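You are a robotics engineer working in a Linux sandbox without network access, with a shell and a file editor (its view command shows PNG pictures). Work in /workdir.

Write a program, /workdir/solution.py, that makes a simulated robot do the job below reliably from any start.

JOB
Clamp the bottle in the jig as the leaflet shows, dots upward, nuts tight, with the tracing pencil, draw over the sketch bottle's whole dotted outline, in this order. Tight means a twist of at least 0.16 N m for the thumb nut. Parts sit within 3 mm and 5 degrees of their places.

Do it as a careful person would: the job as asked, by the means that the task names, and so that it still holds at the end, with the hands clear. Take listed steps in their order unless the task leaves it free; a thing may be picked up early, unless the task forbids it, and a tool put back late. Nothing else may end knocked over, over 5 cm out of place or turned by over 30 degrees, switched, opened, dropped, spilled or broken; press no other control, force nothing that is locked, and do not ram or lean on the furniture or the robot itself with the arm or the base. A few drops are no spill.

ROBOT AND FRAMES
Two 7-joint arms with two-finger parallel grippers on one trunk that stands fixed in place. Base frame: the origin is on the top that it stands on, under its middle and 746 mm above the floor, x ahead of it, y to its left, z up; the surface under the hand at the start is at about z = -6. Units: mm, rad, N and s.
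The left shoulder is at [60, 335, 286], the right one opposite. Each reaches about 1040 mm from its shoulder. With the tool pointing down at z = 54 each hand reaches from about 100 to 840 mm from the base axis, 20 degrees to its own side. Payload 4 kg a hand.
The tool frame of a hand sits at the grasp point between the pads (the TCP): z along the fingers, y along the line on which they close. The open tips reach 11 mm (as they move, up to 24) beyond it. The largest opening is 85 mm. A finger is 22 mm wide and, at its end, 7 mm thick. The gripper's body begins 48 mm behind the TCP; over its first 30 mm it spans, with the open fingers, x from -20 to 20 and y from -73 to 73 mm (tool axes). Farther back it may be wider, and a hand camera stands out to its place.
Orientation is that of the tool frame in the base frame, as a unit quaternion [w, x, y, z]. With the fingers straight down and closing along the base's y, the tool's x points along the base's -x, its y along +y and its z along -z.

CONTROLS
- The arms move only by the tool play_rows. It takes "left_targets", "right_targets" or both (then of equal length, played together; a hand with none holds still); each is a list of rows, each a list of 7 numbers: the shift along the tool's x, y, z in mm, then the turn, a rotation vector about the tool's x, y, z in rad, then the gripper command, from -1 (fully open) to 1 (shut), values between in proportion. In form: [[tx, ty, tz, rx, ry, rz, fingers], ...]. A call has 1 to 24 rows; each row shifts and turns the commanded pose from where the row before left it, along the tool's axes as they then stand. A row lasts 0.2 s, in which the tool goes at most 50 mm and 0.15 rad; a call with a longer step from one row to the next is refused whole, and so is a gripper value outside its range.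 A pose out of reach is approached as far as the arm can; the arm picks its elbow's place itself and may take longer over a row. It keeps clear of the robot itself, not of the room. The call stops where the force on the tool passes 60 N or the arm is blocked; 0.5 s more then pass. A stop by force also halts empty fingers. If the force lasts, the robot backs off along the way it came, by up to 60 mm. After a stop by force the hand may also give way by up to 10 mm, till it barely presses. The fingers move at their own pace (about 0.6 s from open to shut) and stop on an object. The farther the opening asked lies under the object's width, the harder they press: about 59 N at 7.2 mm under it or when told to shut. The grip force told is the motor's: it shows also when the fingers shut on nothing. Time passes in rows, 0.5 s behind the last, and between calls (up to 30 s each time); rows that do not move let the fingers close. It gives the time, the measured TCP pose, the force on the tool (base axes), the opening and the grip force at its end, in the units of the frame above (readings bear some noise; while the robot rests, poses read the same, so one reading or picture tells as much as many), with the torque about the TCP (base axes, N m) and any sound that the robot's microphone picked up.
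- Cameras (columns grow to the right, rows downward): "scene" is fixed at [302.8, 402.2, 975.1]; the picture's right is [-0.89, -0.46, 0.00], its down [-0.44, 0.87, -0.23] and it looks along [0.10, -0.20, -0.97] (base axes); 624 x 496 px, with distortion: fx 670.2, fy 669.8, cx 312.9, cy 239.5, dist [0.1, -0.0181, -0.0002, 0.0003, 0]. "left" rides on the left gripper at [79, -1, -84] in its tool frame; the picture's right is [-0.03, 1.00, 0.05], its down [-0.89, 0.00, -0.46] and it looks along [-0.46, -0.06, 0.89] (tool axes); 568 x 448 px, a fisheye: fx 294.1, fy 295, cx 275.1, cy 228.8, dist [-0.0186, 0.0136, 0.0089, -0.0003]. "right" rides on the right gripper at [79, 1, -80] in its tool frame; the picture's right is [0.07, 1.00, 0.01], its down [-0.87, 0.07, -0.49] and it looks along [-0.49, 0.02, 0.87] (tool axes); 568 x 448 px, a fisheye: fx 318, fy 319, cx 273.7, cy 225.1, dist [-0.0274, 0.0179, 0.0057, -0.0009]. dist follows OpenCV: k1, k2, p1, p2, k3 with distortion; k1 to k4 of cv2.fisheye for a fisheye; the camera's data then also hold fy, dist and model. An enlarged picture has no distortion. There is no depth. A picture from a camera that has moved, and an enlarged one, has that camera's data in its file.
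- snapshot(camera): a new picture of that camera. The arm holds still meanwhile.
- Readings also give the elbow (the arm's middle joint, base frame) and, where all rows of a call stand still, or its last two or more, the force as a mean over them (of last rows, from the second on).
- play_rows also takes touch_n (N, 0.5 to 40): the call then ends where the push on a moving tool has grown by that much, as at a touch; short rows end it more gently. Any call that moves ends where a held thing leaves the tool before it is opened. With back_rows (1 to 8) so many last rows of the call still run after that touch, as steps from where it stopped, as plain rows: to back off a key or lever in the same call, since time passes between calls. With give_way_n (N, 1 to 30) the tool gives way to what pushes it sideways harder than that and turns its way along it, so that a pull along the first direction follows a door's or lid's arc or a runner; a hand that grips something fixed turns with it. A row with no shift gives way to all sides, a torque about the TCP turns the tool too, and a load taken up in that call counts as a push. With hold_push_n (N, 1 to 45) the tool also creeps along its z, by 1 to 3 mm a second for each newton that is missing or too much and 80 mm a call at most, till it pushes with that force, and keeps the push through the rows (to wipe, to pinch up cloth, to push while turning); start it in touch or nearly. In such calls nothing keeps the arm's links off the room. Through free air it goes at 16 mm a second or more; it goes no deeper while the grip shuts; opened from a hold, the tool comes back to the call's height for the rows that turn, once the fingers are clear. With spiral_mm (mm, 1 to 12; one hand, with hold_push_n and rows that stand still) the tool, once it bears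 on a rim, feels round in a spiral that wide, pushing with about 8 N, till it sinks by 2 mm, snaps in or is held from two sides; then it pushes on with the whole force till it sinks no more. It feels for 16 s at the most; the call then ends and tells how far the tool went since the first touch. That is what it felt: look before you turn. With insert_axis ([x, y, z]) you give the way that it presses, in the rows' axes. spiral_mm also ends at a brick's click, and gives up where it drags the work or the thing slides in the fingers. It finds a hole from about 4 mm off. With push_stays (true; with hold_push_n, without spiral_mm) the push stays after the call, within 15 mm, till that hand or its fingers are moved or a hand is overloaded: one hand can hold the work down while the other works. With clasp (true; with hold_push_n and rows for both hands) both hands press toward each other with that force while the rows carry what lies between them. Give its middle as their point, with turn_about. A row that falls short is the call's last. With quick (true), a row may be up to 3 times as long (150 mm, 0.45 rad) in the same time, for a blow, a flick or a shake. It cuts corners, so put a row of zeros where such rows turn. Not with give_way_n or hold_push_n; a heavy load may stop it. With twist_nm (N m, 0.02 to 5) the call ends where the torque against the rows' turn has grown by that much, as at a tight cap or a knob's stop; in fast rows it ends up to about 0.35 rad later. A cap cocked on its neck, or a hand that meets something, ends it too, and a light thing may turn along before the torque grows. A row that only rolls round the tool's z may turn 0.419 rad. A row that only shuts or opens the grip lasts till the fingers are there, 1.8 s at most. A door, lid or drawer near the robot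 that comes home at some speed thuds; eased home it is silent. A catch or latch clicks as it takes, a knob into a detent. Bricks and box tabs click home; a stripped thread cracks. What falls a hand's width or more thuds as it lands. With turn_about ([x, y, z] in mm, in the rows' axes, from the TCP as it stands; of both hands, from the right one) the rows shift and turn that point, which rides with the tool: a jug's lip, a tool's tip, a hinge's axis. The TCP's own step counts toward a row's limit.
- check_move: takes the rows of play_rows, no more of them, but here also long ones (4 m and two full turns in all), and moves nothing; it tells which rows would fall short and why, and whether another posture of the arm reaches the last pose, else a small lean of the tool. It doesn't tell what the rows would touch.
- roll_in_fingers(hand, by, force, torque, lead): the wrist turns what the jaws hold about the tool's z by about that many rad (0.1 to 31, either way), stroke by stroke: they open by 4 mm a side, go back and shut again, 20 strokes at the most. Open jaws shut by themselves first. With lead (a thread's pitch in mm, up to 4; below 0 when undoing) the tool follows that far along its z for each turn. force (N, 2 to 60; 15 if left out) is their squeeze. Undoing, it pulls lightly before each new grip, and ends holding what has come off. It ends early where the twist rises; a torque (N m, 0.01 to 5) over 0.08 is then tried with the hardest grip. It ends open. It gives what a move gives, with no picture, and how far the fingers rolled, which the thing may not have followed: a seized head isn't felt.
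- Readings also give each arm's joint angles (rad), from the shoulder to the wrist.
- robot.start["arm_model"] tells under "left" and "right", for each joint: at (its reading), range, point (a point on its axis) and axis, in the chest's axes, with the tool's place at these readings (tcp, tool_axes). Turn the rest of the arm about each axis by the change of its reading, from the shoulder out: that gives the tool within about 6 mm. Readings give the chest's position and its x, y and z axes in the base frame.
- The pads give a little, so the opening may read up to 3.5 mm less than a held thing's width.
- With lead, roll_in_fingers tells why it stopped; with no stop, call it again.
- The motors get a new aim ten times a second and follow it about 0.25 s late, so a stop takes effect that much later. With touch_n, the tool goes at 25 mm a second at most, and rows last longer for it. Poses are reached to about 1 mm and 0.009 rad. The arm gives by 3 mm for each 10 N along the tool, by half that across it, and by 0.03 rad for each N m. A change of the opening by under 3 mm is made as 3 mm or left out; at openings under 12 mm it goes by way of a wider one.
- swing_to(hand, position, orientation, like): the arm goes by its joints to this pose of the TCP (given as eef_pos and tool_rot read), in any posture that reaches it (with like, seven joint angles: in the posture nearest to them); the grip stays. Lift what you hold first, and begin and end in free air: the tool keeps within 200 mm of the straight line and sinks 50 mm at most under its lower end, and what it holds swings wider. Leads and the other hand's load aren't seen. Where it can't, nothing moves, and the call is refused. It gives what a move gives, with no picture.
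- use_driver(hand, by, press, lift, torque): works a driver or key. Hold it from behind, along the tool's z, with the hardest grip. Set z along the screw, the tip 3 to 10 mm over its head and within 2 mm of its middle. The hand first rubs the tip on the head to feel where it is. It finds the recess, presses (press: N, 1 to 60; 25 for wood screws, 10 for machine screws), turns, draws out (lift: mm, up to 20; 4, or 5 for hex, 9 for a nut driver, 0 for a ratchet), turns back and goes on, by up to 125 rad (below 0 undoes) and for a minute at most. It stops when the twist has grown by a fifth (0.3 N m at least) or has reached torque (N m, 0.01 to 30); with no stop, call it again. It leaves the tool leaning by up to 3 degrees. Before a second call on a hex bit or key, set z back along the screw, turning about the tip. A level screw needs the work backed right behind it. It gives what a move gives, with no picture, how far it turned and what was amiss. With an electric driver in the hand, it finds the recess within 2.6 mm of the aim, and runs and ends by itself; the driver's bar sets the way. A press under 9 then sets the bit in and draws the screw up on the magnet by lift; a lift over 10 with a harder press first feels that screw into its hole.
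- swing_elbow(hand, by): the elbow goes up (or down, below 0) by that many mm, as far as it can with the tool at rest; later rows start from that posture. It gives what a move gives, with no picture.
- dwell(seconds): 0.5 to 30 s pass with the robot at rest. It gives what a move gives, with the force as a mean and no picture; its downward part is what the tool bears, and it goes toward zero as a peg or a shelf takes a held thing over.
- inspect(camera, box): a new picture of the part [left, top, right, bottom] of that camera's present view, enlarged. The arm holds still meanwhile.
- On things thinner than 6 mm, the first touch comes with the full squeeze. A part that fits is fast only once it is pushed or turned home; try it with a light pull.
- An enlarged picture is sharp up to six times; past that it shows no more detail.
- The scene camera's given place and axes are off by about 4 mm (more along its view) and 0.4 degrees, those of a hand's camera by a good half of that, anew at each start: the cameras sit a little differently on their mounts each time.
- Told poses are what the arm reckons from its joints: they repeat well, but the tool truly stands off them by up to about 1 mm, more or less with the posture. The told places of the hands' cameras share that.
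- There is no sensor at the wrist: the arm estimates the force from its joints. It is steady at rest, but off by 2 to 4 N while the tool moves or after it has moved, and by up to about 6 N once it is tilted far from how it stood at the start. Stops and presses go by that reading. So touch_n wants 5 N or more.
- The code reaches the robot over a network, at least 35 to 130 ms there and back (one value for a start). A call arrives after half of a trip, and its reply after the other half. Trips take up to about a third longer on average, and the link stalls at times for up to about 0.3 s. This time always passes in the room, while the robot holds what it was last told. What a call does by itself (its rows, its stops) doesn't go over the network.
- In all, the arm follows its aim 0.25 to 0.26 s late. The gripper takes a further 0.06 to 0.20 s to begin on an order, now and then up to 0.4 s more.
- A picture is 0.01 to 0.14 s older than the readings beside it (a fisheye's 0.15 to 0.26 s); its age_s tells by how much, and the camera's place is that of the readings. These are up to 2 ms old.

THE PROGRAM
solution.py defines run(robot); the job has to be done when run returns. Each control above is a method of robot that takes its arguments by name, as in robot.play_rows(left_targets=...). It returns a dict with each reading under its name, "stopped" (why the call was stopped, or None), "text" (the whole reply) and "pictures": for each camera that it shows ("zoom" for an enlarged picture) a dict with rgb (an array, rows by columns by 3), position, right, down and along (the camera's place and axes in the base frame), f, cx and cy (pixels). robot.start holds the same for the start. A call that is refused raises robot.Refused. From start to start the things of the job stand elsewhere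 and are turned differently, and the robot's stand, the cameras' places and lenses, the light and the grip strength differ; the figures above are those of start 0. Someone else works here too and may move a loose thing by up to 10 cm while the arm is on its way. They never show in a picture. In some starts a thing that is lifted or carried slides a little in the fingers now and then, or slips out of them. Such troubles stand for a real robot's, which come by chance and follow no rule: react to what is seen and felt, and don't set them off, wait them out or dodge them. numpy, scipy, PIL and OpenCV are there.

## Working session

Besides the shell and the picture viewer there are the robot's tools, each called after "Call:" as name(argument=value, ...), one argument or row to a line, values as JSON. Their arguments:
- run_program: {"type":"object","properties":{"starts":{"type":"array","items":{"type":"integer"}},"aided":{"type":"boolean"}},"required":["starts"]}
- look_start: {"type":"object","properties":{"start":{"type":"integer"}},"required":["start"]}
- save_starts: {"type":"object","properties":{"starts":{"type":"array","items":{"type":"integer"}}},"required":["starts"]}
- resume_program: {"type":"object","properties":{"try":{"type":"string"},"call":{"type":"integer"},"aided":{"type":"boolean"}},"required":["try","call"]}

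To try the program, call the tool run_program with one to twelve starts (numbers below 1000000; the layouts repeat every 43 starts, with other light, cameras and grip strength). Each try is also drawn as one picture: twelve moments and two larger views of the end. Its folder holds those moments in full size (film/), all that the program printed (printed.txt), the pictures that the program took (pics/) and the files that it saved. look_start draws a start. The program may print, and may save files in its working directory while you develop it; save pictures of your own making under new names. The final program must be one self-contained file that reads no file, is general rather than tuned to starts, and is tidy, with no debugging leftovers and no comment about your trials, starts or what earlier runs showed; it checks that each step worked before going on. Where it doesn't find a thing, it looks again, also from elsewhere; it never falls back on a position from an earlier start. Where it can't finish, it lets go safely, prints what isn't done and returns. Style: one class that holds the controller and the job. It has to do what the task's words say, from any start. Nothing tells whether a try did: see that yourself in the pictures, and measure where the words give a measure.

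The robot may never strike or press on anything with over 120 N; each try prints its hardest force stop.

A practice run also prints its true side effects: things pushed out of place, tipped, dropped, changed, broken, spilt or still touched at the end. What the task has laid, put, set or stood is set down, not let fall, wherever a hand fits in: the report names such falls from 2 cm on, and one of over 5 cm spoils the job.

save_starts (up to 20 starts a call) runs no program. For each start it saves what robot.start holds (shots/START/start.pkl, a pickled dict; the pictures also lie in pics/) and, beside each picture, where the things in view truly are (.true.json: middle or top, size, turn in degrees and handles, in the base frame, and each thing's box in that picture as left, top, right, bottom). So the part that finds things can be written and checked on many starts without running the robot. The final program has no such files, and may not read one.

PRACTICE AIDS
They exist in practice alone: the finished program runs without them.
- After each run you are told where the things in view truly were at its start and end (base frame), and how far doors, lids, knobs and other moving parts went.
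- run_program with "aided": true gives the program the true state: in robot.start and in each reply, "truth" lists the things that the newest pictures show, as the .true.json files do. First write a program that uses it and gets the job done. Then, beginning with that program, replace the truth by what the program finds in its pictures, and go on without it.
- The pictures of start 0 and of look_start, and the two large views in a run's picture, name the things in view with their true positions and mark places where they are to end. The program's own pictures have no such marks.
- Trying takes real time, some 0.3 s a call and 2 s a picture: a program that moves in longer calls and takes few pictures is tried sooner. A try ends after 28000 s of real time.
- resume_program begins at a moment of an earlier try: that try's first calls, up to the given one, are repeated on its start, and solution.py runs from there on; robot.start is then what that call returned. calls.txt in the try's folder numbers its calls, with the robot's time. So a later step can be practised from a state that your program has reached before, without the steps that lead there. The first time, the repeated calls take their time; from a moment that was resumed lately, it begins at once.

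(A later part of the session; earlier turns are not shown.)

Call:
run_program(
  starts=[43895,834704,439863,25809,108432,1656,277621,505944,760019,962967,856335,66605],
)

```text
start 43895: the program ran to its end; ended at 1987 s after 1722 calls; force stops 0; side effects: none; picture: runs/048_start43895/film.png
truly, at the start (base frame, mm): jig base middle [371.0, -178.0, 46.0], turned 90.0 degrees; belly chock middle [106.0, -50.0, 11.0], turned -38.0 degrees; neck chock middle [370.0, -448.0, 16.0], turned 47.0 degrees; sketch bottle middle [629.0, -414.0, 35.0], turned -76.0 degrees; clamp bar middle [176.0, -96.0, 8.0], turned -42.0 degrees; thumb nut middle [183.0, -230.0, 3.0], turned -14.0 degrees; thumb nut middle [253.0, -67.0, 3.0], turned -120.0 degrees; tracing pencil middle [515.0, -293.0, 64.0], turned -156.0 degrees; sketching leaflet middle [570.0, -7.0, 133.0], turned -37.0 degrees; pencil block middle [515.0, -293.0, 19.0], turned -77.0 degrees; bottle rest middle [639.0, -411.0, 13.0], turned -166.0 degrees
truly, at the end (base frame, mm): jig base middle [374.0, -174.0, 46.0], turned 88.0 degrees; belly chock middle [375.0, -130.0, 31.0], turned -91.0 degrees; neck chock middle [372.0, -239.0, 36.0], turned 88.0 degrees; sketch bottle middle [374.0, -174.0, 56.0], turned 178.0 degrees; clamp bar middle [372.0, -239.0, 68.0], turned 88.0 degrees; thumb nut middle [335.0, -238.0, 87.0], turned 109.0 degrees; thumb nut middle [409.0, -240.0, 87.0], turned -54.0 degrees; tracing pencil middle [515.0, -293.0, 64.0], turned -159.0 degrees; pencil block middle [515.0, -293.0, 19.0], turned -77.0 degrees; sketching leaflet middle [570.0, -7.0, 133.0], turned -37.0 degrees
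The bottle is clamped, its outline is traced and the pencil is back in its block.

start 834704: the program ran to its end; ended at 2297 s after 1977 calls; force stops 0; side effects: none; picture: runs/048_start834704/film.png
truly, at the start (base frame, mm): jig base middle [172.0, 151.0, 40.0], turned -86.0 degrees; belly chock middle [266.0, 300.0, 5.0], turned -7.0 degrees; neck chock middle [336.0, 38.0, 10.0], turned -30.0 degrees; sketch bottle middle [126.0, -187.0, 29.0], turned -73.0 degrees; clamp bar middle [52.0, 159.0, 2.0], turned 146.0 degrees; thumb nut middle [286.0, 384.0, -3.0], turned 128.0 degrees; thumb nut middle [317.0, 152.0, -3.0], turned 59.0 degrees; tracing pencil middle [152.0, -48.0, 58.0], turned -12.0 degrees; sketching leaflet middle [502.0, 133.0, 115.0], turned -91.0 degrees; pencil block middle [152.0, -48.0, 13.0], turned -104.0 degrees
truly, at the end (base frame, mm): jig base middle [210.0, 134.0, 40.0], turned -63.0 degrees; belly chock middle [230.0, 94.0, 25.0], turned -63.0 degrees; neck chock middle [181.0, 192.0, 30.0], turned -63.0 degrees; sketch bottle middle [210.0, 133.0, 50.0], turned 27.0 degrees; clamp bar middle [181.0, 192.0, 62.0], turned -63.0 degrees; thumb nut middle [148.0, 175.0, 81.0], turned 129.0 degrees; thumb nut middle [214.0, 208.0, 81.0], turned 6.0 degrees; tracing pencil middle [151.0, -48.0, 58.0], turned -44.0 degrees; art brush middle [490.0, -461.0, 119.0], turned -97.0 degrees; art brush middle [502.0, -460.0, 119.0], turned -64.0 degrees; art brush middle [514.0, -447.0, 119.0], turned -17.0 degrees; art brush middle [512.0, -433.0, 117.0], turned -20.0 degrees; sketching brush holder middle [493.0, -440.0, 67.0], turned -115.0 degrees; pencil block middle [152.0, -48.0, 13.0], turned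 -104.0 degrees; acrylic tub middle [637.0, -525.0, 27.0], turned -60.0 degrees; acrylic tub middle [650.0, -428.0, 27.0], turned -154.0 degrees
The bottle is clamped, its outline is traced and the pencil is back in its block.

start 439863: the program ran to its end; ended at 1819 s after 1632 calls; force stops 0; side effects: none; picture: runs/048_start439863/film.png
truly, at the start (base frame, mm): jig base middle [371.0, 67.0, 42.0], turned -175.0 degrees; belly chock middle [585.0, 74.0, 7.0], turned 73.0 degrees; neck chock middle [695.0, 131.0, 12.0], turned 169.0 degrees; sketch bottle middle [96.0, 170.0, 31.0], turned 171.0 degrees; clamp bar middle [334.0, 197.0, 4.0], turned -67.0 degrees; thumb nut middle [619.0, -47.0, -1.0], turned 105.0 degrees; thumb nut middle [309.0, -44.0, -1.0], turned -52.0 degrees; tracing pencil middle [151.0, -30.0, 60.0], turned -166.0 degrees; sketching leaflet middle [469.0, -249.0, 121.0], turned 172.0 degrees; pencil block middle [151.0, -30.0, 15.0], turned 154.0 degrees
truly, at the end (base frame, mm): jig base middle [371.0, 69.0, 42.0], turned -175.0 degrees; belly chock middle [327.0, 66.0, 27.0], turned -175.0 degrees; neck chock middle [435.0, 75.0, 32.0], turned 5.0 degrees; sketch bottle middle [371.0, 69.0, 52.0], turned -85.0 degrees; clamp bar middle [436.0, 75.0, 64.0], turned -175.0 degrees; thumb nut middle [432.0, 112.0, 83.0], turned -90.0 degrees; thumb nut middle [439.0, 38.0, 83.0], turned 108.0 degrees; bottle rest middle [95.0, 161.0, 9.0], turned 81.0 degrees; sketching leaflet middle [469.0, -249.0, 121.0], turned 172.0 degrees
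The bottle is clamped, its outline is traced and the pencil is back in its block.

start 25809: the program ran to its end; ended at 1680 s after 1391 calls; force stops 0; side effects: none; picture: runs/048_start25809/film.png
truly, at the start (base frame, mm): jig base middle [187.0, -13.0, 47.0], turned 46.0 degrees; belly chock middle [231.0, 164.0, 12.0], turned 70.0 degrees; neck chock middle [239.0, -231.0, 17.0], turned 20.0 degrees; sketch bottle middle [394.0, -334.0, 36.0], turned -71.0 degrees; clamp bar middle [416.0, 65.0, 9.0], turned -161.0 degrees; thumb nut middle [101.0, 254.0, 4.0], turned -141.0 degrees; thumb nut middle [368.0, 223.0, 4.0], turned -11.0 degrees; tracing pencil middle [471.0, -154.0, 65.0], turned -163.0 degrees; pencil block middle [471.0, -154.0, 20.0], turned -127.0 degrees; sketching leaflet middle [555.0, 131.0, 128.0], turned -86.0 degrees; bottle rest middle [403.0, -331.0, 14.0], turned -161.0 degrees; acrylic tub middle [741.0, -462.0, 33.0], turned -96.0 degrees
truly, at the end (base frame, mm): jig base middle [187.0, -13.0, 47.0], turned 46.0 degrees; belly chock middle [217.0, 18.0, 32.0], turned 46.0 degrees; neck chock middle [142.0, -59.0, 37.0], turned 46.0 degrees; sketch bottle middle [186.0, -15.0, 57.0], turned 135.0 degrees; clamp bar middle [141.0, -60.0, 69.0], turned 46.0 degrees; thumb nut middle [108.0, 238.0, 4.0], turned -145.0 degrees; thumb nut middle [168.0, -86.0, 94.0], turned 122.0 degrees; tracing pencil middle [471.0, -154.0, 65.0], turned -163.0 degrees; pencil block middle [471.0, -154.0, 20.0], turned -127.0 degrees
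Stopped, as the first thumb nut isn't between the fingers. Not done: tightening the first thumb nut, tightening the second thumb nut, tracing the outline, putting the pencil back, checking the bottle.

start 108432: the program ran to its end; ended at 2613 s after 2174 calls; force stops 0; side effects: none; picture: runs/048_start108432/film.png
truly, at the start (base frame, mm): jig base middle [335.0, 8.0, 44.0], turned 96.0 degrees; belly chock middle [483.0, -70.0, 9.0], turned 144.0 degrees; neck chock middle [97.0, -211.0, 14.0], turned 115.0 degrees; sketch bottle middle [778.0, -113.0, 33.0], turned 12.0 degrees; clamp bar middle [392.0, -244.0, 6.0], turned 62.0 degrees; thumb nut middle [481.0, 73.0, 1.0], turned 157.0 degrees; thumb nut middle [154.0, -27.0, 1.0], turned 92.0 degrees; tracing pencil middle [609.0, -37.0, 62.0], turned 51.0 degrees; sketching leaflet middle [472.0, 283.0, 136.0], turned 7.0 degrees; pencil block middle [609.0, -37.0, 17.0], turned 10.0 degrees; bottle rest middle [777.0, -103.0, 11.0], turned -78.0 degrees
truly, at the end (base frame, mm): jig base middle [335.0, 9.0, 44.0], turned 96.0 degrees; belly chock middle [330.0, 53.0, 29.0], turned -83.0 degrees; neck chock middle [342.0, -56.0, 34.0], turned 96.0 degrees; sketch bottle middle [335.0, 10.0, 54.0], turned -174.0 degrees; clamp bar middle [342.0, -56.0, 66.0], turned 96.0 degrees; thumb nut middle [305.0, -59.0, 85.0], turned -128.0 degrees; thumb nut middle [379.0, -51.0, 85.0], turned 165.0 degrees; tracing pencil middle [609.0, -36.0, 62.0], turned -139.0 degrees; pencil block middle [609.0, -36.0, 17.0], turned 10.0 degrees; sketching leaflet middle [472.0, 283.0, 136.0], turned 7.0 degrees; bottle rest middle [777.0, -103.0, 11.0], turned -78.0 degrees
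The bottle is clamped, its outline is traced and the pencil is back in its block.

start 1656: the program ran to its end; ended at 1872 s after 1706 calls; force stops 0; side effects: none; picture: runs/048_start1656/film.png
truly, at the start (base frame, mm): jig base middle [316.0, -346.0, 44.0], turned 82.0 degrees; belly chock middle [368.0, -116.0, 9.0], turned 99.0 degrees; neck chock middle [363.0, -508.0, 14.0], turned 132.0 degrees; sketch bottle middle [555.0, -528.0, 33.0], turned -55.0 degrees; clamp bar middle [301.0, -58.0, 6.0], turned 166.0 degrees; thumb nut middle [147.0, -176.0, 1.0], turned 4.0 degrees; thumb nut middle [216.0, -142.0, 1.0], turned 131.0 degrees; tracing pencil middle [510.0, -404.0, 62.0], turned 93.0 degrees; sketching leaflet middle [534.0, -38.0, 134.0], turned -45.0 degrees; bottle rest middle [563.0, -523.0, 11.0], turned -145.0 degrees; pencil block middle [510.0, -404.0, 17.0], turned -50.0 degrees
truly, at the end (base frame, mm): jig base middle [317.0, -343.0, 44.0], turned 81.0 degrees; belly chock middle [324.0, -299.0, 29.0], turned 81.0 degrees; neck chock middle [307.0, -407.0, 34.0], turned -99.0 degrees; sketch bottle middle [317.0, -343.0, 54.0], turned 171.0 degrees; clamp bar middle [307.0, -408.0, 66.0], turned 81.0 degrees; thumb nut middle [271.0, -402.0, 85.0], turned -178.0 degrees; thumb nut middle [344.0, -413.0, 85.0], turned -167.0 degrees; tracing pencil middle [510.0, -405.0, 62.0], turned 110.0 degrees; pencil block middle [510.0, -405.0, 17.0], turned -50.0 degrees; sketching leaflet middle [534.0, -38.0, 134.0], turned -45.0 degrees; bottle rest middle [563.0, -523.0, 11.0], turned -145.0 degrees
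The bottle is clamped, its outline is traced and the pencil is back in its block.

start 277621: the program ran to its end; ended at 2186 s after 2014 calls; force stops 0; side effects: none; picture: runs/048_start277621/film.png
truly, at the start (base frame, mm): jig base middle [325.0, 86.0, 46.0], turned -123.0 degrees; belly chock middle [142.0, 96.0, 11.0], turned -150.0 degrees; neck chock middle [474.0, 201.0, 16.0], turned 78.0 degrees; sketch bottle middle [119.0, -92.0, 34.0], turned -160.0 degrees; clamp bar middle [148.0, 284.0, 8.0], turned 123.0 degrees; thumb nut middle [313.0, 447.0, 3.0], turned -129.0 degrees; thumb nut middle [359.0, 299.0, 3.0], turned -35.0 degrees; tracing pencil middle [227.0, -38.0, 64.0], turned 178.0 degrees; sketching leaflet middle [521.0, -39.0, 128.0], turned -120.0 degrees; pencil block middle [227.0, -38.0, 19.0], turned -128.0 degrees; bottle rest middle [123.0, -101.0, 13.0], turned 110.0 degrees
truly, at the end (base frame, mm): jig base middle [324.0, 83.0, 46.0], turned -123.0 degrees; belly chock middle [300.0, 46.0, 31.0], turned 57.0 degrees; neck chock middle [360.0, 138.0, 36.0], turned -123.0 degrees; sketch bottle middle [324.0, 83.0, 55.0], turned -33.0 degrees; clamp bar middle [360.0, 138.0, 68.0], turned 57.0 degrees; thumb nut middle [329.0, 158.0, 87.0], turned -180.0 degrees; tracing pencil middle [226.0, -36.0, 64.0], turned -127.0 degrees; pencil block middle [226.0, -36.0, 19.0], turned -128.0 degrees; bottle rest middle [122.0, -102.0, 13.0], turned 110.0 degrees; art brush middle [165.0, -495.0, 114.0], turned 167.0 degrees; art brush middle [165.0, -506.0, 114.0], turned -161.0 degrees; art brush middle [177.0, -518.0, 114.0], turned -113.0 degrees; sketching leaflet middle [521.0, -39.0, 128.0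], turned -120.0 degrees; art brush middle [189.0, -518.0, 112.0], turned -115.0 degrees; sketching brush holder middle [184.0, -499.0, 66.0], turned 150.0 degrees; acrylic tub middle [230.0, -614.0, 35.0], turned -130.0 degrees
The bottle is clamped, its outline is traced and the pencil is back in its block.

start 505944: the program ran to its end; ended at 2170 s after 1996 calls; force stops 0; side effects: none; picture: runs/048_start505944/film.png
truly, at the start (base frame, mm): jig base middle [217.0, 13.0, 49.0], turned 147.0 degrees; belly chock middle [404.0, 240.0, 14.0], turned -75.0 degrees; neck chock middle [350.0, 118.0, 19.0], turned -39.0 degrees; sketch bottle middle [-58.0, -193.0, 38.0], turned -144.0 degrees; clamp bar middle [162.0, -136.0, 11.0], turned -34.0 degrees; thumb nut middle [114.0, 167.0, 6.0], turned -38.0 degrees; thumb nut middle [55.0, 128.0, 6.0], turned 36.0 degrees; tracing pencil middle [31.0, -122.0, 67.0], turned -145.0 degrees; sketching leaflet middle [433.0, -196.0, 134.0], turned -112.0 degrees
truly, at the end (base frame, mm): jig base middle [217.0, 13.0, 49.0], turned 147.0 degrees; belly chock middle [179.0, 37.0, 34.0], turned 147.0 degrees; neck chock middle [272.0, -22.0, 39.0], turned 148.0 degrees; sketch bottle middle [216.0, 13.0, 59.0], turned -123.0 degrees; clamp bar middle [272.0, -22.0, 71.0], turned 147.0 degrees; thumb nut middle [251.0, -53.0, 90.0], turned 81.0 degrees; thumb nut middle [291.0, 9.0, 90.0], turned 163.0 degrees; tracing pencil middle [30.0, -122.0, 67.0], turned -138.0 degrees; pencil block middle [31.0, -122.0, 22.0], turned 176.0 degrees; art brush middle [13.0, -635.0, 131.0], turned -160.0 degrees; art brush middle [19.0, -645.0, 131.0], turned -127.0 degrees; art brush middle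 [38.0, -650.0, 131.0], turned -76.0 degrees; art brush middle [48.0, -642.0, 129.0], turned -83.0 degrees; bottle rest middle [-52.0, -201.0, 16.0], turned 126.0 degrees; sketching brush holder middle [33.0, -627.0, 77.0], turned -177.0 degrees; sketching leaflet middle [433.0, -196.0, 134.0], turned -112.0 degrees
The bottle is clamped, its outline is traced and the pencil is back in its block.

start 760019: the program ran to its end; ended at 2147 s after 1856 calls; force stops 0; side effects: none; picture: runs/048_start760019/film.png
truly, at the start (base frame, mm): jig base middle [322.0, 120.0, 44.0], turned 58.0 degrees; belly chock middle [116.0, 205.0, 9.0], turned -90.0 degrees; neck chock middle [441.0, 428.0, 14.0], turned 26.0 degrees; sketch bottle middle [104.0, -118.0, 33.0], turned -109.0 degrees; clamp bar middle [480.0, 251.0, 6.0], turned 82.0 degrees; thumb nut middle [323.0, 476.0, 1.0], turned 6.0 degrees; thumb nut middle [492.0, 339.0, 1.0], turned -34.0 degrees; tracing pencil middle [228.0, -24.0, 62.0], turned 15.0 degrees; sketching leaflet middle [588.0, 76.0, 121.0], turned -130.0 degrees; pencil block middle [228.0, -24.0, 17.0], turned -151.0 degrees; bottle rest middle [113.0, -121.0, 11.0], turned 161.0 degrees
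truly, at the end (base frame, mm): jig base middle [322.0, 120.0, 44.0], turned 58.0 degrees; belly chock middle [345.0, 158.0, 29.0], turned 58.0 degrees; neck chock middle [288.0, 65.0, 34.0], turned -121.0 degrees; sketch bottle middle [322.0, 121.0, 54.0], turned 148.0 degrees; clamp bar middle [288.0, 65.0, 66.0], turned 58.0 degrees; thumb nut middle [319.0, 46.0, 85.0], turned 38.0 degrees; thumb nut middle [256.0, 85.0, 85.0], turned -16.0 degrees; tracing pencil middle [227.0, -25.0, 62.0], turned 146.0 degrees; pencil block middle [228.0, -25.0, 17.0], turned -151.0 degrees; sketching leaflet middle [588.0, 76.0, 121.0], turned -130.0 degrees; bottle rest middle [113.0, -120.0, 11.0], turned 161.0 degrees
The bottle is clamped, its outline is traced and the pencil is back in its block.

start 962967: the program ran to its end; ended at 2115 s after 1549 calls; force stops 0; side effects: none; picture: runs/048_start962967/film.png
truly, at the start (base frame, mm): jig base middle [368.0, -219.0, 42.0], turned 36.0 degrees; belly chock middle [444.0, -396.0, 7.0], turned 143.0 degrees; neck chock middle [331.0, -26.0, 12.0], turned 89.0 degrees; sketch bottle middle [567.0, -391.0, 31.0], turned -60.0 degrees; clamp bar middle [162.0, -168.0, 4.0], turned 128.0 degrees; thumb nut middle [252.0, -79.0, -1.0], turned 77.0 degrees; thumb nut middle [84.0, -75.0, -1.0], turned 176.0 degrees; tracing pencil middle [516.0, -281.0, 60.0], turned 146.0 degrees; sketching leaflet middle [532.0, 3.0, 123.0], turned -43.0 degrees; pencil block middle [516.0, -281.0, 15.0], turned -71.0 degrees; bottle rest middle [575.0, -387.0, 9.0], turned -150.0 degrees
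truly, at the end (base frame, mm): jig base middle [369.0, -220.0, 42.0], turned 36.0 degrees; belly chock middle [405.0, -194.0, 27.0], turned -144.0 degrees; neck chock middle [317.0, -258.0, 32.0], turned 36.0 degrees; sketch bottle middle [368.0, -220.0, 52.0], turned 126.0 degrees; clamp bar middle [316.0, -258.0, 64.0], turned 36.0 degrees; thumb nut middle [295.0, -228.0, 83.0], turned 97.0 degrees; thumb nut middle [201.0, -33.0, -1.0], turned -80.0 degrees; tracing pencil middle [516.0, -281.0, 60.0], turned 146.0 degrees; pencil block middle [516.0, -281.0, 15.0], turned -71.0 degrees; bottle rest middle [575.0, -387.0, 9.0], turned -150.0 degrees; sketching leaflet middle [532.0, 3.0, 123.0], turned -43.0 degrees
Stopped, as the second thumb nut isn't between the fingers. Not done: tightening the second thumb nut, tracing the outline, putting the pencil back, checking the bottle.

start 856335: the program ran to its end; ended at 1912 s after 1587 calls; force stops 0; side effects: none; picture: runs/048_start856335/film.png
truly, at the start (base frame, mm): jig base middle [370.0, -267.0, 45.0], turned -43.0 degrees; belly chock middle [381.0, -85.0, 10.0], turned 113.0 degrees; neck chock middle [163.0, -57.0, 15.0], turned -63.0 degrees; sketch bottle middle [502.0, -519.0, 34.0], turned -70.0 degrees; clamp bar middle [506.0, -182.0, 7.0], turned -78.0 degrees; thumb nut middle [235.0, -391.0, 2.0], turned 164.0 degrees; thumb nut middle [433.0, -110.0, 2.0], turned 145.0 degrees; tracing pencil middle [581.0, -307.0, 63.0], turned -104.0 degrees; sketching leaflet middle [572.0, 16.0, 132.0], turned -41.0 degrees; bottle rest middle [511.0, -516.0, 12.0], turned -160.0 degrees; pencil block middle [581.0, -307.0, 18.0], turned -38.0 degrees
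truly, at the end (base frame, mm): jig base middle [372.0, -266.0, 45.0], turned -44.0 degrees; belly chock middle [404.0, -297.0, 30.0], turned 136.0 degrees; neck chock middle [324.0, -222.0, 35.0], turned -43.0 degrees; sketch bottle middle [372.0, -267.0, 55.0], turned 47.0 degrees; clamp bar middle [324.0, -221.0, 67.0], turned -44.0 degrees; thumb nut middle [350.0, -195.0, 86.0], turned 104.0 degrees; thumb nut middle [299.0, -248.0, 86.0], turned 76.0 degrees; tracing pencil middle [581.0, -306.0, 63.0], turned -22.0 degrees; pencil block middle [581.0, -307.0, 18.0], turned -38.0 degrees; bottle rest middle [511.0, -516.0, 12.0], turned -160.0 degrees; sketching leaflet middle [572.0, 16.0, 132.0], turned -41.0 degrees
The bottle is clamped, its outline is traced and the pencil is back in its block.

start 66605: the program ran to its end; ended at 2232 s after 1936 calls; force stops 0; side effects: none; picture: runs/048_start66605/film.png
truly, at the start (base frame, mm): jig base middle [224.0, 1.0, 42.0], turned -101.0 degrees; belly chock middle [153.0, 231.0, 7.0], turned 5.0 degrees; neck chock middle [354.0, 59.0, 12.0], turned 26.0 degrees; sketch bottle middle [281.0, -291.0, 31.0], turned -103.0 degrees; clamp bar middle [113.0, -172.0, 4.0], turned -30.0 degrees; thumb nut middle [237.0, 242.0, -1.0], turned 60.0 degrees; thumb nut middle [380.0, 292.0, -1.0], turned -105.0 degrees; tracing pencil middle [234.0, -184.0, 60.0], turned -132.0 degrees; sketching leaflet middle [500.0, -38.0, 120.0], turned -95.0 degrees; bottle rest middle [290.0, -293.0, 9.0], turned 167.0 degrees; pencil block middle [234.0, -184.0, 15.0], turned -82.0 degrees; acrylic tub middle [608.0, -503.0, 29.0], turned -132.0 degrees; art brush middle [547.0, -620.0,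 118.0], turned -166.0 degrees; art brush middle [553.0, -631.0, 118.0], turned -134.0 degrees; art brush middle [581.0, -630.0, 116.0], turned -89.0 degrees; art brush middle [569.0, -637.0, 118.0], turned -86.0 degrees
truly, at the end (base frame, mm): jig base middle [225.0, -5.0, 42.0], turned -103.0 degrees; belly chock middle [215.0, -48.0, 27.0], turned 77.0 degrees; neck chock middle [240.0, 58.0, 32.0], turned -103.0 degrees; sketch bottle middle [225.0, -5.0, 52.0], turned -13.0 degrees; clamp bar middle [240.0, 58.0, 64.0], turned -103.0 degrees; thumb nut middle [204.0, 66.0, 83.0], turned -40.0 degrees; thumb nut middle [276.0, 50.0, 83.0], turned 115.0 degrees; tracing pencil middle [232.0, -184.0, 60.0], turned -24.0 degrees; pencil block middle [233.0, -184.0, 15.0], turned -82.0 degrees; bottle rest middle [290.0, -293.0, 9.0], turned 167.0 degrees; sketching leaflet middle [500.0, -38.0, 120.0], turned -95.0 degrees
The bottle is clamped, its outline is traced and the pencil is back in its block.
```

```bash
cd /workdir; cat src/i_job.py
```

```text
    # ------------------------------------------------------------ taking and setting down

    def settle(self, hand, goal, within=0.3):
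        """Moves to a goal close by. The joints stick in very small moves, so it backs off before each correction."""
        for _ in range(5):
            self.move(hand, goal, 12)
            self.rest()
            if norm((goal - self.tool(hand))[:3, 3] * [1, 1, 0.4]) < within:
                return
            self.move(hand, shift(1.2, 1.2, 2) @ goal)
        self.move(hand, goal)

    def wriggle(self, hand, width, force=8.0):
        """Presses the held thing down in a small spiral till it slips on."""
        self.play(hand, [[0.0] * 6 + [self.grips[hand]]] * 2, hold_push_n=force, spiral_mm=width,
                  insert_axis=[float(v) for v in -self.tool(hand)[2, :3]])
        self.aims[hand] = self.tool(hand)

    def feel(self, hand, goal, force=10.0):
        """Moves slowly toward a goal till something is touched; gives how far above the goal the tool ends."""
        self.move(hand, goal, 4, touch_n=force)
        return self.tool(hand)[2, 3] - goal[2, 3]

    def rise(self, hand, height, step=15.0):
        self.move(hand, within_reach(self.arms[hand], shift(z=height) @ self.aims[hand], 4), step)

    def release(self, hand, opening, height=60.0):
        """Opens the fingers and takes them up off what they held."""
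        self.set_fingers(hand, opening)
        self.move(hand, slid_up(self.aims[hand]), 10)
        self.rise(hand, height - 25)

    def grasp(self, name, plan):
        """Shuts the fingers on a thing as planned, unless it turns out to have moved; tells which."""
        hand, grip, width = plan["hand"], plan["grip"], plan["width"]
        self.set_fingers(hand, width + plan["gape"])
        self.travel(hand, within_reach(self.arms[hand], drawn_back(self.poses[name] @ grip)))
        if not self.watch(hand, name):
            return False
        goal = self.poses[name] @ grip
        for pose in (goal @ shift(z=-45), goal):
            if self.move(hand, pose, 4, touch_n=10) and gap(self.tool(hand), pose)[0] > 3.5:
                self.move(hand, self.tool(hand) @ shift(z=-50), 10)
                raise Trouble(f"something is in the way of the {name}")
        self.settle(hand, goal, 0.35 if name in NUTS else 0.8)
        self.set_fingers(hand, 0)
        self.rest()
        if abs(self.opening(hand) - width) > 3:
            self.release(hand, width + plan["gape"])
            raise Trouble(f"the fingers missed the {name}")
        return True

    def take(self, name, plan):
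        """Lifts a thing as planned, unless it turns out to have moved; tells which."""
        hand = plan["hand"]
        if self.grasp(name, plan):
            self.held[hand] = name, inverse(self.tool(hand)) @ self.poses.pop(name)
            self.rise(hand, 45 if name in HOLDERS else 25, 6)
            self.check_hold(hand)
        return hand in self.held

    def fetch(self, name, planner):
        """Gets a thing into a hand in a grip that the planner can use, by way of other places if need be; gives the plan."""
        for _ in range(9):
            if name in self.lost:
                self.search(name)
            hand, plan = self.holder(name), planner()
            self.note("plan", name, plan["merit"], plan.get("hand"), plan.get("gape"))
            if "hand" not in plan:
                self.relay(name, planner)
            elif hand:
                return plan
            else:
                self.take(name, plan)
        raise Trouble(f"the {name} couldn't be picked up")

    def relay(self, name, planner):
        """Moves a thing for which the planner finds no way to a better place, or else moves the jig."""
        hand, plan = self.holder(name), self.plan_relay(name)
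        self.note("relay", name, plan["merit"], plan.get("place", np.eye(4))[:3, 2:].T.ravel())
        if "hand" not in plan:
            if not self.shift_jig(planner):
                raise Trouble("there is no room for the hands")
        elif name == PENCIL:
            self.put_pencil_back()
        elif hand or self.take(name, plan):
            self.set_down(plan["hand"], plan["place"])

    def set_down(self, hand, place):
        self.travel(hand, shift(z=25) @ place @ inverse(self.held[hand][1]))
        self.fit_in_hand(hand)
        self.feel(hand, shift(z=-12) @ place @ inverse(self.held[hand][1]), 6)
        self.let_go(hand)

    def shift_jig(self, planner):
        """Slides the jig by its end stop to where the planner finds a way, or out of a tight spot; tells whether it could."""
        plan = self.plan_shift(planner)
        self.note("shift", JIG, plan["merit"], rotation_vector(inverse(self.poses[JIG]) @ plan.get("place", self.poses[JIG])))
        if "hand" in plan and self.grasp(JIG, plan):
            hand, start = plan["hand"], self.poses[JIG]
            self.move(hand, plan["place"] @ plan["grip"], 3, 0.03, pressing=True)
            self.move_record(JIG, at_height(level(self.tool(hand) @ inverse(plan["grip"])), self.table))
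            self.jig_shift = self.jig_shift @ inverse(start) @ self.poses[JIG]
            self.release(hand, plan["width"] + plan["gape"], 70)
            self.measure_jig()
        return "hand" in plan

    def let_go(self, hand, clear=60.0):
        self.check_hold(hand)
        name, in_hand = self.held.pop(hand)
        self.poses[name] = self.tool(hand) @ in_hand
        self.release(hand, self.opening(hand) + 10, clear)

    def holding_at(self, hand, seat):
        """The tool pose that brings the held thing to a pose in the jig's frame."""
        return self.poses[JIG] @ seat @ inverse(self.held[hand][1])

    def bring_over(self, hand, seat, height, details=()):
        """Measures the jig and the held thing, and brings that to the height above the table, over its seat."""
        over, bottom = at_height(seat, height), SHAPES[self.held[hand][0]]["skin"][:, 2].min()
        for _ in range(3):
            tool = self.holding_at(hand, at_height(seat, max(height + 35, STUD_TOP + 15 - bottom)))
            rooms = partial(self.rooms, hand, kit=self.kit_spheres(), neighbour=self.other_arm(hand)[:1])
            lookouts = [within_reach(self.arms[hand], tool @ shift(y=y)) for y in (-40, 40, -20, 20, 0)]
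            self.travel(hand, max(lookouts, key=lambda pose: min(12, *rooms(pose)) - self.doubt(hand, pose, 10)))
            if self.watch(hand, JIG, details):
                break
        else:
            raise Trouble("the jig base isn't at rest")
        self.confirm_grip(hand)
        above = self.holding_at(hand, over)
        self.move(hand, within_reach(self.arms[hand], at_height(above, self.aims[hand][2, 3] - 10)), 20)
        self.feel(hand, shift(z=8) @ above)
        self.confirm_grip(hand)
        self.settle(hand, self.holding_at(hand, over))

    # ------------------------------------------------------------ building the jig

    def mount(self, name):
        """Sets a chock, the bottle, the clamp bar or a nut in its place."""
        if name in self.fitted:
            return
        if name in self.lost and self.is_seated(self.measure_jig(), name):
            return
        plan = self.fetch(name, partial(self.plan_seat, name))
        hand, seat = plan["hand"], inverse(self.poses[JIG]) @ plan["place"]
        entry = {BELLY_CHOCK: PEG_TOP, BOTTLE: BOTTLE_IN_JIG + 22}.get(name, STUD_TOP)
        sides = [NUT_SIDES[name]] if name in NUTS else [] if name == BOTTLE else [-1, 1]
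        pins = [(seat[0, 3], side * HOLE_OFFSET, z) for side in sides for z in (entry - 16, entry)]
        for _ in range(3):
            self.bring_over(hand, seat, entry + 4, pins)
            if self.lower(hand, self.holding_at(hand, seat)):
                break
            self.move(hand, self.holding_at(hand, at_height(seat, entry + 15)), 4, touch_n=25)
        else:
            raise Trouble(f"the {name} doesn't go into its place")
        if name == BOTTLE:
            self.rise(hand, 1.5)
            self.move(hand, nudged(self.aims[hand], self.poses[JIG], [3, 0, 0, 0, 0, 0]), 1, pressing=True, touch_n=15)
        self.let_go(hand, 85)
        self.lost[name] = self.poses[name]
        if not (self.watch(hand, JIG) and self.is_seated(hand, name) or self.is_seated(self.measure_jig(), name)):
            raise Trouble(f"the {name} doesn't sit in its place")

    def is_seated(self, hand, name):
        """Looks whether a part sits in its place in the jig, and notes it as fitted or as lost."""
        seat = self.poses[name] = self.seats(name)[0][0]
        if name in NUTS:
            height = self.nut_height(hand, name)
            seated = height is not None and height < THREAD_TOP - NUT_IN_JIG + 3.5
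        else:
            tolerance = 7 if name == BOTTLE else 2.7, 0.07
            seated = self.sight(hand, name, tilt=0.03) and np.less(gap(seat, self.poses[name]), tolerance).all()
        if seated:
            self.fitted.append(name)
        del (self.lost if seated else self.poses)[name]
        return seated

    def lower(self, hand, goal):
        """Lowers the held thing onto its seat, easing it over edges that catch; tells whether it got there."""
        left, before = self.feel(hand, shift(z=-3) @ goal, 8) - 3, np.inf
        self.check_hold(hand)
        while 3.5 < left < before - 2:
            self.wriggle(hand, 1.5)
            self.check_hold(hand)
            left, before = (self.tool(hand) - goal)[2, 3], left
        self.note("left", left, self.force(hand))
        return left <= 3.5

    def press_on(self, hand, goal):
        """Feels for the work with shut fingers, and presses straight down on it; tells whether it was there."""
        idle = self.force(hand)
        if self.feel(hand, shift(z=-6) @ goal, 8) >= 10:
            return False
        for _ in range(4):
            lack = HOLDING_PUSH * Z + idle - self.force(hand)
            self.move(hand, shift(*-lack.clip(-12, 12) * [0.1, 0.1, 0.35]) @ self.aims[hand], 3, pressing=True)
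        return (self.force(hand) - idle)[2] > HOLDING_PUSH / 2

    def grip_bottle(self, hand, goal, width):
        if self.move(hand, goal, 4, touch_n=10):
            return False
        self.settle(hand, goal)
        self.set_fingers(hand, 0)
        self.move(hand, shift(z=-1.5) @ self.aims[hand], pressing=True)
        return abs(self.opening(hand) - width) < 5

    def go_to_work(self, plan, pose):
        """Takes the working hand to a pose in the jig's frame, with the other one on the side from which it can take its hold."""
        hand, helper, jig = plan["hand"], other(plan["hand"]), self.poses[JIG]
        goal, entries = within_reach(self.arms[hand], jig @ pose, 4), [drawn_back(jig @ hold) for _, hold, _ in plan["holds"]]
        self.travel(hand, goal)
        self.open_for_hold(helper, plan["holds"][0][2])
        if not any(self.route(helper, entry, effort=60) for entry in entries[:12:3]):
            self.travel(helper, entries[0])
            self.travel(hand, goal, going_past=True)
        self.make_way(helper, swept(self.arms[hand], [jig @ pose for pose in plan["poses"]]), 70)
        if not self.watch(hand, JIG):
            raise Trouble("the jig has moved")

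    def open_for_hold(self, hand, width):
        opening = width + 12 if width else 0
        if abs(self.opening(hand) - opening) > 2:
            self.set_fingers(hand, opening)

    @contextmanager
    def holding(self, hand, holds):
        """Holds the work meanwhile: the base is so light that it turns with a nut, and the bottle follows the pencil."""
        most_stops = len(self.blocked[hand]) + 2
        for effort, (_, hold, width) in [*itertools.product([60], holds), *itertools.product([400], holds[:6])]:
            if len(self.blocked[hand]) > most_stops:
                break
            self.open_for_hold(hand, width)
            start, goal = self.aims[hand], self.poses[JIG] @ hold
            way = self.route(hand, drawn_back(goal), effort=effort)
            if not way or not self.drive(hand, way):
                continue
            try:
                self.move(hand, near_hold(goal, width), 10, touch_n=10)
                if self.grip_bottle(hand, goal, width) if width else self.press_on(hand, goal):
                    self.note("hold", self.force(hand), (self.tool(hand) - goal)[:3, 3], self.opening(hand))
                    yield
                    return
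            finally:
                self.open_for_hold(hand, width)
                self.move(hand, near_hold(goal, width), 4)
                self.advance(hand, [*straight(self.aims[hand], way[-1], 15), *way[-2::-1], start])
        raise Trouble("the work can't be held still")

    def twist(self, hand):
        """The last joint's angle, and the torque about the upright that the arm reads there."""
        return self.joints(hand)[6], self.reading[hand + "_torque"][2]

    def on_nut(self, name, pose):
        """A pose of a stroke, at the height to which the nut has come down."""
        return self.poses[JIG] @ shift(z=1.7 + LEAD * max(self.free_turn[name], 0) / (2 * np.pi)) @ pose

    def reach_nut(self, hand, name, stroke):
        goal = self.on_nut(name, stroke[0])
        self.set_fingers(hand, 36)
        if any(self.feel(hand, shift(z=height) @ goal) > 3 for height in (22, 0)):
            raise Trouble(f"something is in the way of the {name}")
        self.settle(hand, goal)

    def grip_nut(self, hand, name, first, opening):
        self.set_fingers(hand, 36)
        self.move(hand, first)
        self.straighten(hand, 130)
        self.set_fingers(hand, opening)
        if abs(self.opening(hand) - SHAPES[name]["width"]) > 2.5:
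            raise Trouble(f"the {name} isn't between the fingers")

    def run_down(self, hand, name, stroke):
        """Turns a loose nut down most of its thread, or till it resists twice in a row."""
        stops = 0
        while self.free_turn[name] > gap(stroke[0], stroke[-1])[1] and stops < 2:
            first, last = self.on_nut(name, stroke[0]), shift(z=-0.8) @ self.on_nut(name, stroke[-1])
            self.grip_nut(hand, name, first, 19)
            stops = stops + 1 if self.move(hand, last, pressing=True, twist_nm=0.7) else 0
            self.free_turn[name] -= gap(first, self.tool(hand))[1]
        self.note("run down", self.free_turn[name], stops)
        self.set_fingers(hand, 36)

    def tighten(self, hand, name, stroke):
        """Turns a nut in small steps till it resists well over TIGHT.

        The arm's torque reading depends on the wrist's angle, so a stroke with open fingers gives its zero.
        """
        first = self.on_nut(name, stroke[0])
        steps = straight(first, self.on_nut(name, stroke[-1]), 30, 0.101)
        idle, twists = [], []
        for pose in steps:
            self.move(hand, pose)
            idle.append(self.twist(hand))
        self.note("idle", np.array(idle).T)
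        while len(twists) < 160:
            self.grip_nut(hand, name, first, 0)
            for pose in steps:
                self.move(hand, pose, pressing=True)
                angle, torque = self.twist(hand)
                twists.append(torque - np.interp(angle, *np.transpose(sorted(idle))))
                for count, share in ((4, 1.8), (12, 1.25)):
                    if len(twists) >= count and np.mean(twists[-count:]) > share * TIGHT:
                        self.note("twists", np.array(twists))
                        self.note("tight", np.mean(twists[-count:]))
                        return
        self.note("twists", np.array(twists))
        raise Trouble(f"the {name} doesn't come tight")

    def screw(self, name):
        """Runs a nut down its stud and tightens it."""
        plan = self.plan_screwing(name)
        if "hand" not in plan:
            self.shift_jig(partial(self.plan_screwing, name))
            raise Trouble(f"there is no room to turn the {name}")
        hand, stroke = plan["hand"], plan["poses"]
        self.note("screw", hand, plan["merit"], len(stroke), plan["holds"][0][1][:3, 3])
        self.set_fingers(hand, 44)
        self.go_to_work(plan, shift(z=75) @ stroke[0])
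        self.reach_nut(hand, name, stroke)
        self.move(hand, self.on_nut(name, stroke[len(stroke) // 2]))
        self.straighten(hand, 30)
        with self.holding(other(hand), plan["holds"]):
            try:
                self.run_down(hand, name, stroke)
                self.tighten(hand, name, stroke[2:7] if len(stroke) > 5 else stroke)
            finally:
                self.set_fingers(hand, 36)
                self.rise(hand, 20)
                self.move(hand, shift(z=20) @ self.on_nut(name, stroke[len(stroke) // 2]))
        self.rise(hand, 55)
        if self.free_turn[name] > 2 * np.pi and (self.nut_height(hand, name) or 0) > 4:
            raise Trouble(f"the {name} binds before it is down")
```

```bash
cd /workdir; cat src/k_steps.py src/h_look.py; cat dev/seq.py; head -c 1500 runs/048_start25809/calls.txt
```

```text
    # ------------------------------------------------------------ the whole job

    def recover(self):
        """After trouble, notes what has left the fingers and gets both hands up into free air."""
        self.rest(1.5)
        for hand in HANDS:
            with suppress(Trouble):
                self.check_hold(hand)
            self.aims[hand] = self.tool(hand)
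            low = self.table + 150 - self.aims[hand][2, 3]
            if low > 0:
                self.rise(hand, low, 8)
            self.unwind(hand)

    def attempt(self, step, tries=8):
        """Carries a step out, trying other ways after trouble; gives the last trouble if none worked."""
        self.spoilt.clear()
        for _ in range(tries):
            try:
                step()
                return None
            except (Trouble, self.robot.Refused) as trouble:
                reason = str(trouble)
                self.note("TROUBLE", reason)
            if self.busy:
                self.spoilt.append((self.busy, self.last_goal))
            with suppress(self.robot.Refused):
                self.recover()
        return reason

    def steps(self):
        yield "finding the kit", self.survey
        for name in (BELLY_CHOCK, NECK_CHOCK, BOTTLE, BAR, *NUTS):
            yield f"fitting the {name}", partial(self.mount, name)
            if name == BOTTLE:
                yield "turning the dots upward", self.align_bottle
        for name in NUTS:
            yield f"tightening the {name}", partial(self.screw, name)
        yield "tracing the outline", self.draw
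        yield "putting the pencil back", self.put_pencil_back
        yield "checking the bottle", partial(self.align_bottle, 2.5, 0.07)

    def put_away(self):
        """Sets down whatever the hands hold."""
        for hand, (name, _) in list(self.held.items()):
            if name == PENCIL and len(self.spoilt) < 2:
                self.put_pencil_back()
                continue
            rotation = rotation_vector(self.tool(hand) @ self.held[hand][1])
            plan = self.plan(name, None, [], self.places_on_table(name, self.free_spots(name), [rotation]))
            if "hand" in plan:
                self.set_down(hand, plan["place"])

    def stand_clear(self):
        for hand in HANDS:
            if self.tool(hand)[2, 3] < self.table + 220:
                self.travel(hand, within_reach(self.arms[hand], at_height(self.aims[hand], self.table + 240)))

    def run(self):
        steps = list(self.steps())
        for index, (_, step) in enumerate(steps):
            reason = self.attempt(step)
            if reason:
                self.attempt(self.put_away)
                print(f"Stopped, as {reason}. Not done: " + ", ".join(title for title, _ in steps[index:]) + ".")
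                break
        else:
            print("The bottle is clamped, its outline is traced and the pencil is back in its block.")
        self.attempt(self.stand_clear, 2)

    # ------------------------------------------------------------ close looks

    def bodies(self, without):
        """The solids and poses of the things that may screen another one."""
        poses = dict(self.poses, **{name: self.tool(hand) @ pose for hand, (name, pose) in self.held.items()})
        return [(SHAPES[name]["solids"], pose) for name, pose in poses.items() if name not in (without, REST)]

    def riders(self, name):
        """The things that move along with one."""
        held_by = HOLDERS.get(name)
        together = held_by in self.poses and name in self.poses and gap(self.poses[held_by], self.poses[name])[0] < 20
        return self.fitted if name == JIG else [held_by] if together else []

    def move_record(self, name, pose):
        """Notes a thing's new pose, and that of what has moved along. What has tipped over can't lie under the table."""
        if pose[2, 2] < 0.999:
            pose = shift(z=max(0, self.table - carried(pose, SHAPES[name]["skin"])[:, 2].min())) @ pose
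        change = pose @ inverse(self.poses.get(name, pose))
        for part in self.riders(name):
            if name == JIG or abs(pose[2, 3] - self.poses[name][2, 3]) < 8:
                self.poses[part] = change @ self.poses[part]
        if name in HOLDERS:
            self.poses.setdefault(HOLDERS[name], pose @ shift(z=-PENCIL_IN_BLOCK * (name == PENCIL)))
        if name == JIG:
            self.table = pose[2, 3]
        self.poses[name] = pose

    def sight(self, hand, name, details=(), tilt=0.0):
        """Fits a thing close to where it is thought to be; tells whether it is there."""
        shape, others = SHAPES[name], self.bodies(name)
        view = self.enlarge(hand, carried(self.poses[name], shape["skin"]), 14)
        pose, support = fit_near(name, self.poses[name], view, others, 11, tilt) if view else (self.poses[name], 0)
        self.note("sight", name, round(support, 2), (inverse(self.poses[name]) @ pose)[:3, 3], np.degrees(rotation_vector(inverse(self.poses[name]) @ pose)))
        if support < 0.45:
            return False
        closer = self.enlarge(hand, carried(pose, details)) if len(details) else None
        if closer:
            pose, _ = refine_pose(shape, pose, [closer], pose @ shift(*np.mean(details, 0)), [0.5, 0.5, 0, 0, 0, 0.002],
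                                  others, reaches=(1.0, 0.8))
        self.move_record(name, pose)
        return True

    def watch(self, hand, name, details=()):
        """Looks at a thing till it is seen at rest; tells whether it is still about where it was thought to be."""
        first, last = self.poses[name], None
        for _ in range(6):
            self.rest(0.7)
            if not self.sight(hand, name, details if last is not None else ()):
                self.spoilt.append((hand, self.aims[hand]))
                self.search(name)
                if gap(first, self.poses[name])[0] > 14:
                    self.spoilt.clear()
                return False
            if last is not None and gap(last, self.poses[name])[0] < 1.0:
                break
            last = self.poses[name]
        return gap(first, self.poses[name])[0] < 14

    def look_down_on(self, point, distance=215.0, aside=15.0):
        """Brings a hand's camera over a point, which then lies by aside mm toward the fingers; gives that hand."""
        kit, options = self.kit_spheres(), []
        for hand, yaw, lean, share in itertools.product(HANDS, np.arange(12) * np.pi / 6, (0, 0.3), (1, 0.85)):
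            tool = pointing_down(0, 0, 0, yaw) @ turn(lean * Y)
            wanted = shift(*(point + share * distance * Z - carried(tool, self.mounts[hand][:3, 3] - aside * X))) @ tool
            tool = within_reach(self.arms[hand], wanted)
            margin = self.margin(hand, tool, self.opening(hand), kit)
            effort = 4 * (hand != self.busy) + 2 * gap(tool, self.aims[hand])[1]
            cost = effort + 10 * lean - 30 * share + 0.3 * gap(tool, wanted)[0]
            options.append((margin - 200 * (margin < 0) - cost - self.doubt(hand, tool), hand, tool))
        _, hand, tool = max(options, key=lambda option: option[:2])
        self.travel(hand, tool)
        self.rest()
        return hand

    def measure_jig(self):
        """Measures the jig from above; gives the hand that looks at it."""
        for _ in range(3):
            hand = self.look_down_on(carried(self.poses[JIG], (-10, 0, BOTTLE_IN_JIG)), 250, 45)
            if self.watch(hand, JIG):
                return hand
        raise Trouble("the jig base isn't at rest")

    def nut_height(self, hand, name):
        """How far above the clamp bar a nut sits on its stud, or None if it isn't seen there."""
        shape, others = SHAPES[name], self.bodies(name)
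        pose = self.poses[JIG] @ shift(STUD_X, HOLE_OFFSET * NUT_SIDES[name], NUT_IN_JIG + 4)
        view = self.enlarge(hand, carried(pose, shape["skin"]), 14)
        if view:
            pose = search_pose(shape, pose, [view], pose, [0, 0, 9, 0, 0, 0], others)
            pose, support = refine_pose(shape, pose, [view], pose, [0.05, 0.05, 3, 0, 0, 0], others)
            self.note("nut", support, (inverse(self.poses[JIG]) @ pose)[:3, 3])
            if support > 0.4:
                self.poses[name] = pose
                return (pose - self.poses[JIG])[2, 3] - NUT_IN_JIG
        return None

    def check_hold(self, hand):
        if hand in self.held and self.opening(hand) < SHAPES[self.held[hand][0]]["width"] * 0.35:
            name, in_hand = self.held.pop(hand)
            self.lost[name] = self.tool(hand) @ in_hand
            raise Trouble(f"the {name} slipped out of the fingers")

    def fit_in_hand(self, hand):
        """Finds how the held thing sits in the fingers, and tells whether it could. After trouble a poorer match will do."""
        self.check_hold(hand)
        name, expected = self.held[hand]
        shape = SHAPES[name]
        view = self.enlarge(hand, carried(self.tool(hand) @ expected, shape["skin"]), 10)
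        tool, fits = view["tool"], []
        small = name in (*NUTS, PENCIL)
        for spans in ([1.5, 0, 0 if small else 1.5, 0, 0.02, 0], [10, 0, 10, 0, 0.2, 0]):
            pose = search_pose(shape, tool @ expected, [view], tool, spans)
            fits.append(refine_pose(shape, pose, [view], tool, [2, 1, 0.05 if small else 2, 0.01, 0.03, 0.01]))
        pose, support = fits[fits[1][1] > fits[0][1] + 0.08]
        self.note("in hand", name, [round(f[1], 2) for f in fits], (inverse(tool) @ pose)[:3, 3] - expected[:3, 3], np.degrees(rotation_vector(inverse(tool) @ pose @ inverse(expected))))
        seen = support > max(0.25, 0.45 - 0.1 * len(self.spoilt))
        if seen:
            self.held[hand] = name, inverse(tool) @ pose
        return seen

    def confirm_grip(self, hand):
        if not self.fit_in_hand(hand) and len(self.spoilt) < 3:
            raise Trouble(f"the {self.held[hand][0]} doesn't sit in the fingers as it should")
import sys,glob,re,json,numpy as np
d='/workdir/runs/'+sys.argv[1];t0,t1=map(float,sys.argv[2:4])
C=[l.split() for l in open(d+'/calls.txt')]
fs=sorted(glob.glob(d+'/pics/*_zoom.json'),key=lambda f:int(re.findall(r'(\d+)_zoom',f)[0]))
I=[c for c in C if c[3]=='inspect'];print(len(I),len(fs),set(' '.join(c[3:]) for c in C))
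last=None;out=[]
for c,f in zip(I,fs):
    if t0<=float(c[1])<=t1:
        j=json.load(open(f));p=np.array(j['position']);n=re.findall(r'(\d+)_zoom',f)[0]
        if last is None or np.linalg.norm(p-last)>12:out.append('\n%s c%s %s:'%(c[1],c[0],p.round().astype(int)))
        out.append('%s/%d'%(n,j['f']/100));last=p
print(*out)
1 0.1 s inspect
2 0.1 s inspect
3 0.4 s inspect
4 0.5 s inspect
5 1.4 s play_rows
6 1.7 s snapshot
7 1.7 s snapshot
8 1.8 s snapshot
9 5.1 s play_rows
10 6.2 s swing_elbow
11 8.3 s play_rows
12 9.2 s swing_elbow
13 10.1 s play_rows
14 11.2 s dwell
15 11.2 s snapshot
16 11.3 s inspect
17 11.5 s inspect
18 13.1 s inspect
19 15.4 s inspect
20 16.3 s inspect
21 16.5 s inspect
22 16.7 s inspect
23 17.4 s inspect
24 17.6 s inspect
25 17.8 s inspect
26 18.2 s inspect
27 20.5 s play_rows
28 22.5 s play_rows
29 24.4 s play_rows
30 25.4 s play_rows
31 26.2 s swing_elbow
32 27.2 s play_rows
33 28.0 s swing_elbow
34 29.1 s play_rows
35 29.9 s swing_elbow
36 30.9 s play_rows
37 31.7 s swing_elbow
38 32.7 s play_rows
39 33.5 s swing_elbow
40 34.5 s play_rows
41 35.3 s swing_elbow
42 36.1 s play_rows
43 36.9 s swing_elbow
44 38.0 s dwell
45 38.0 s snapshot
46 38.1 s inspect
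47 38.2 s inspect
48 40.5 s inspect
49 42.0 s play_rows
50 44.2 s swing_elbow
51 45.1 s play_rows
52 46.0 s swing_elbow
53 48.0 s play_rows
54 48.9 s play_rows
55 49.9 s play_rows
56 50.8 s play_rows
57 51.8 s play_rows
58 52.7 s play_rows
59 53.7 s play_rows
60 54.6 s play_rows
61 55.6 s play_rows
62 56.5 s play_rows
63 57.5 s play_rows
64 58.4 s swing_elbow
65 59.3 s play_rows
66 60.2 s swing_elbow
67 62.3 s play_rows
68 63.1 s swing_elbow
69 64.2 s play_rows
70 65.1 s swing_elbow
71 66.0 s play_rows
72 67.1 s swing_elbow
73 68.1 s play_rows
74 69.3 s swing_elbow
75 72.0 s play_rows
76 73.3 s play_rows
77 74.4 s dwell
```

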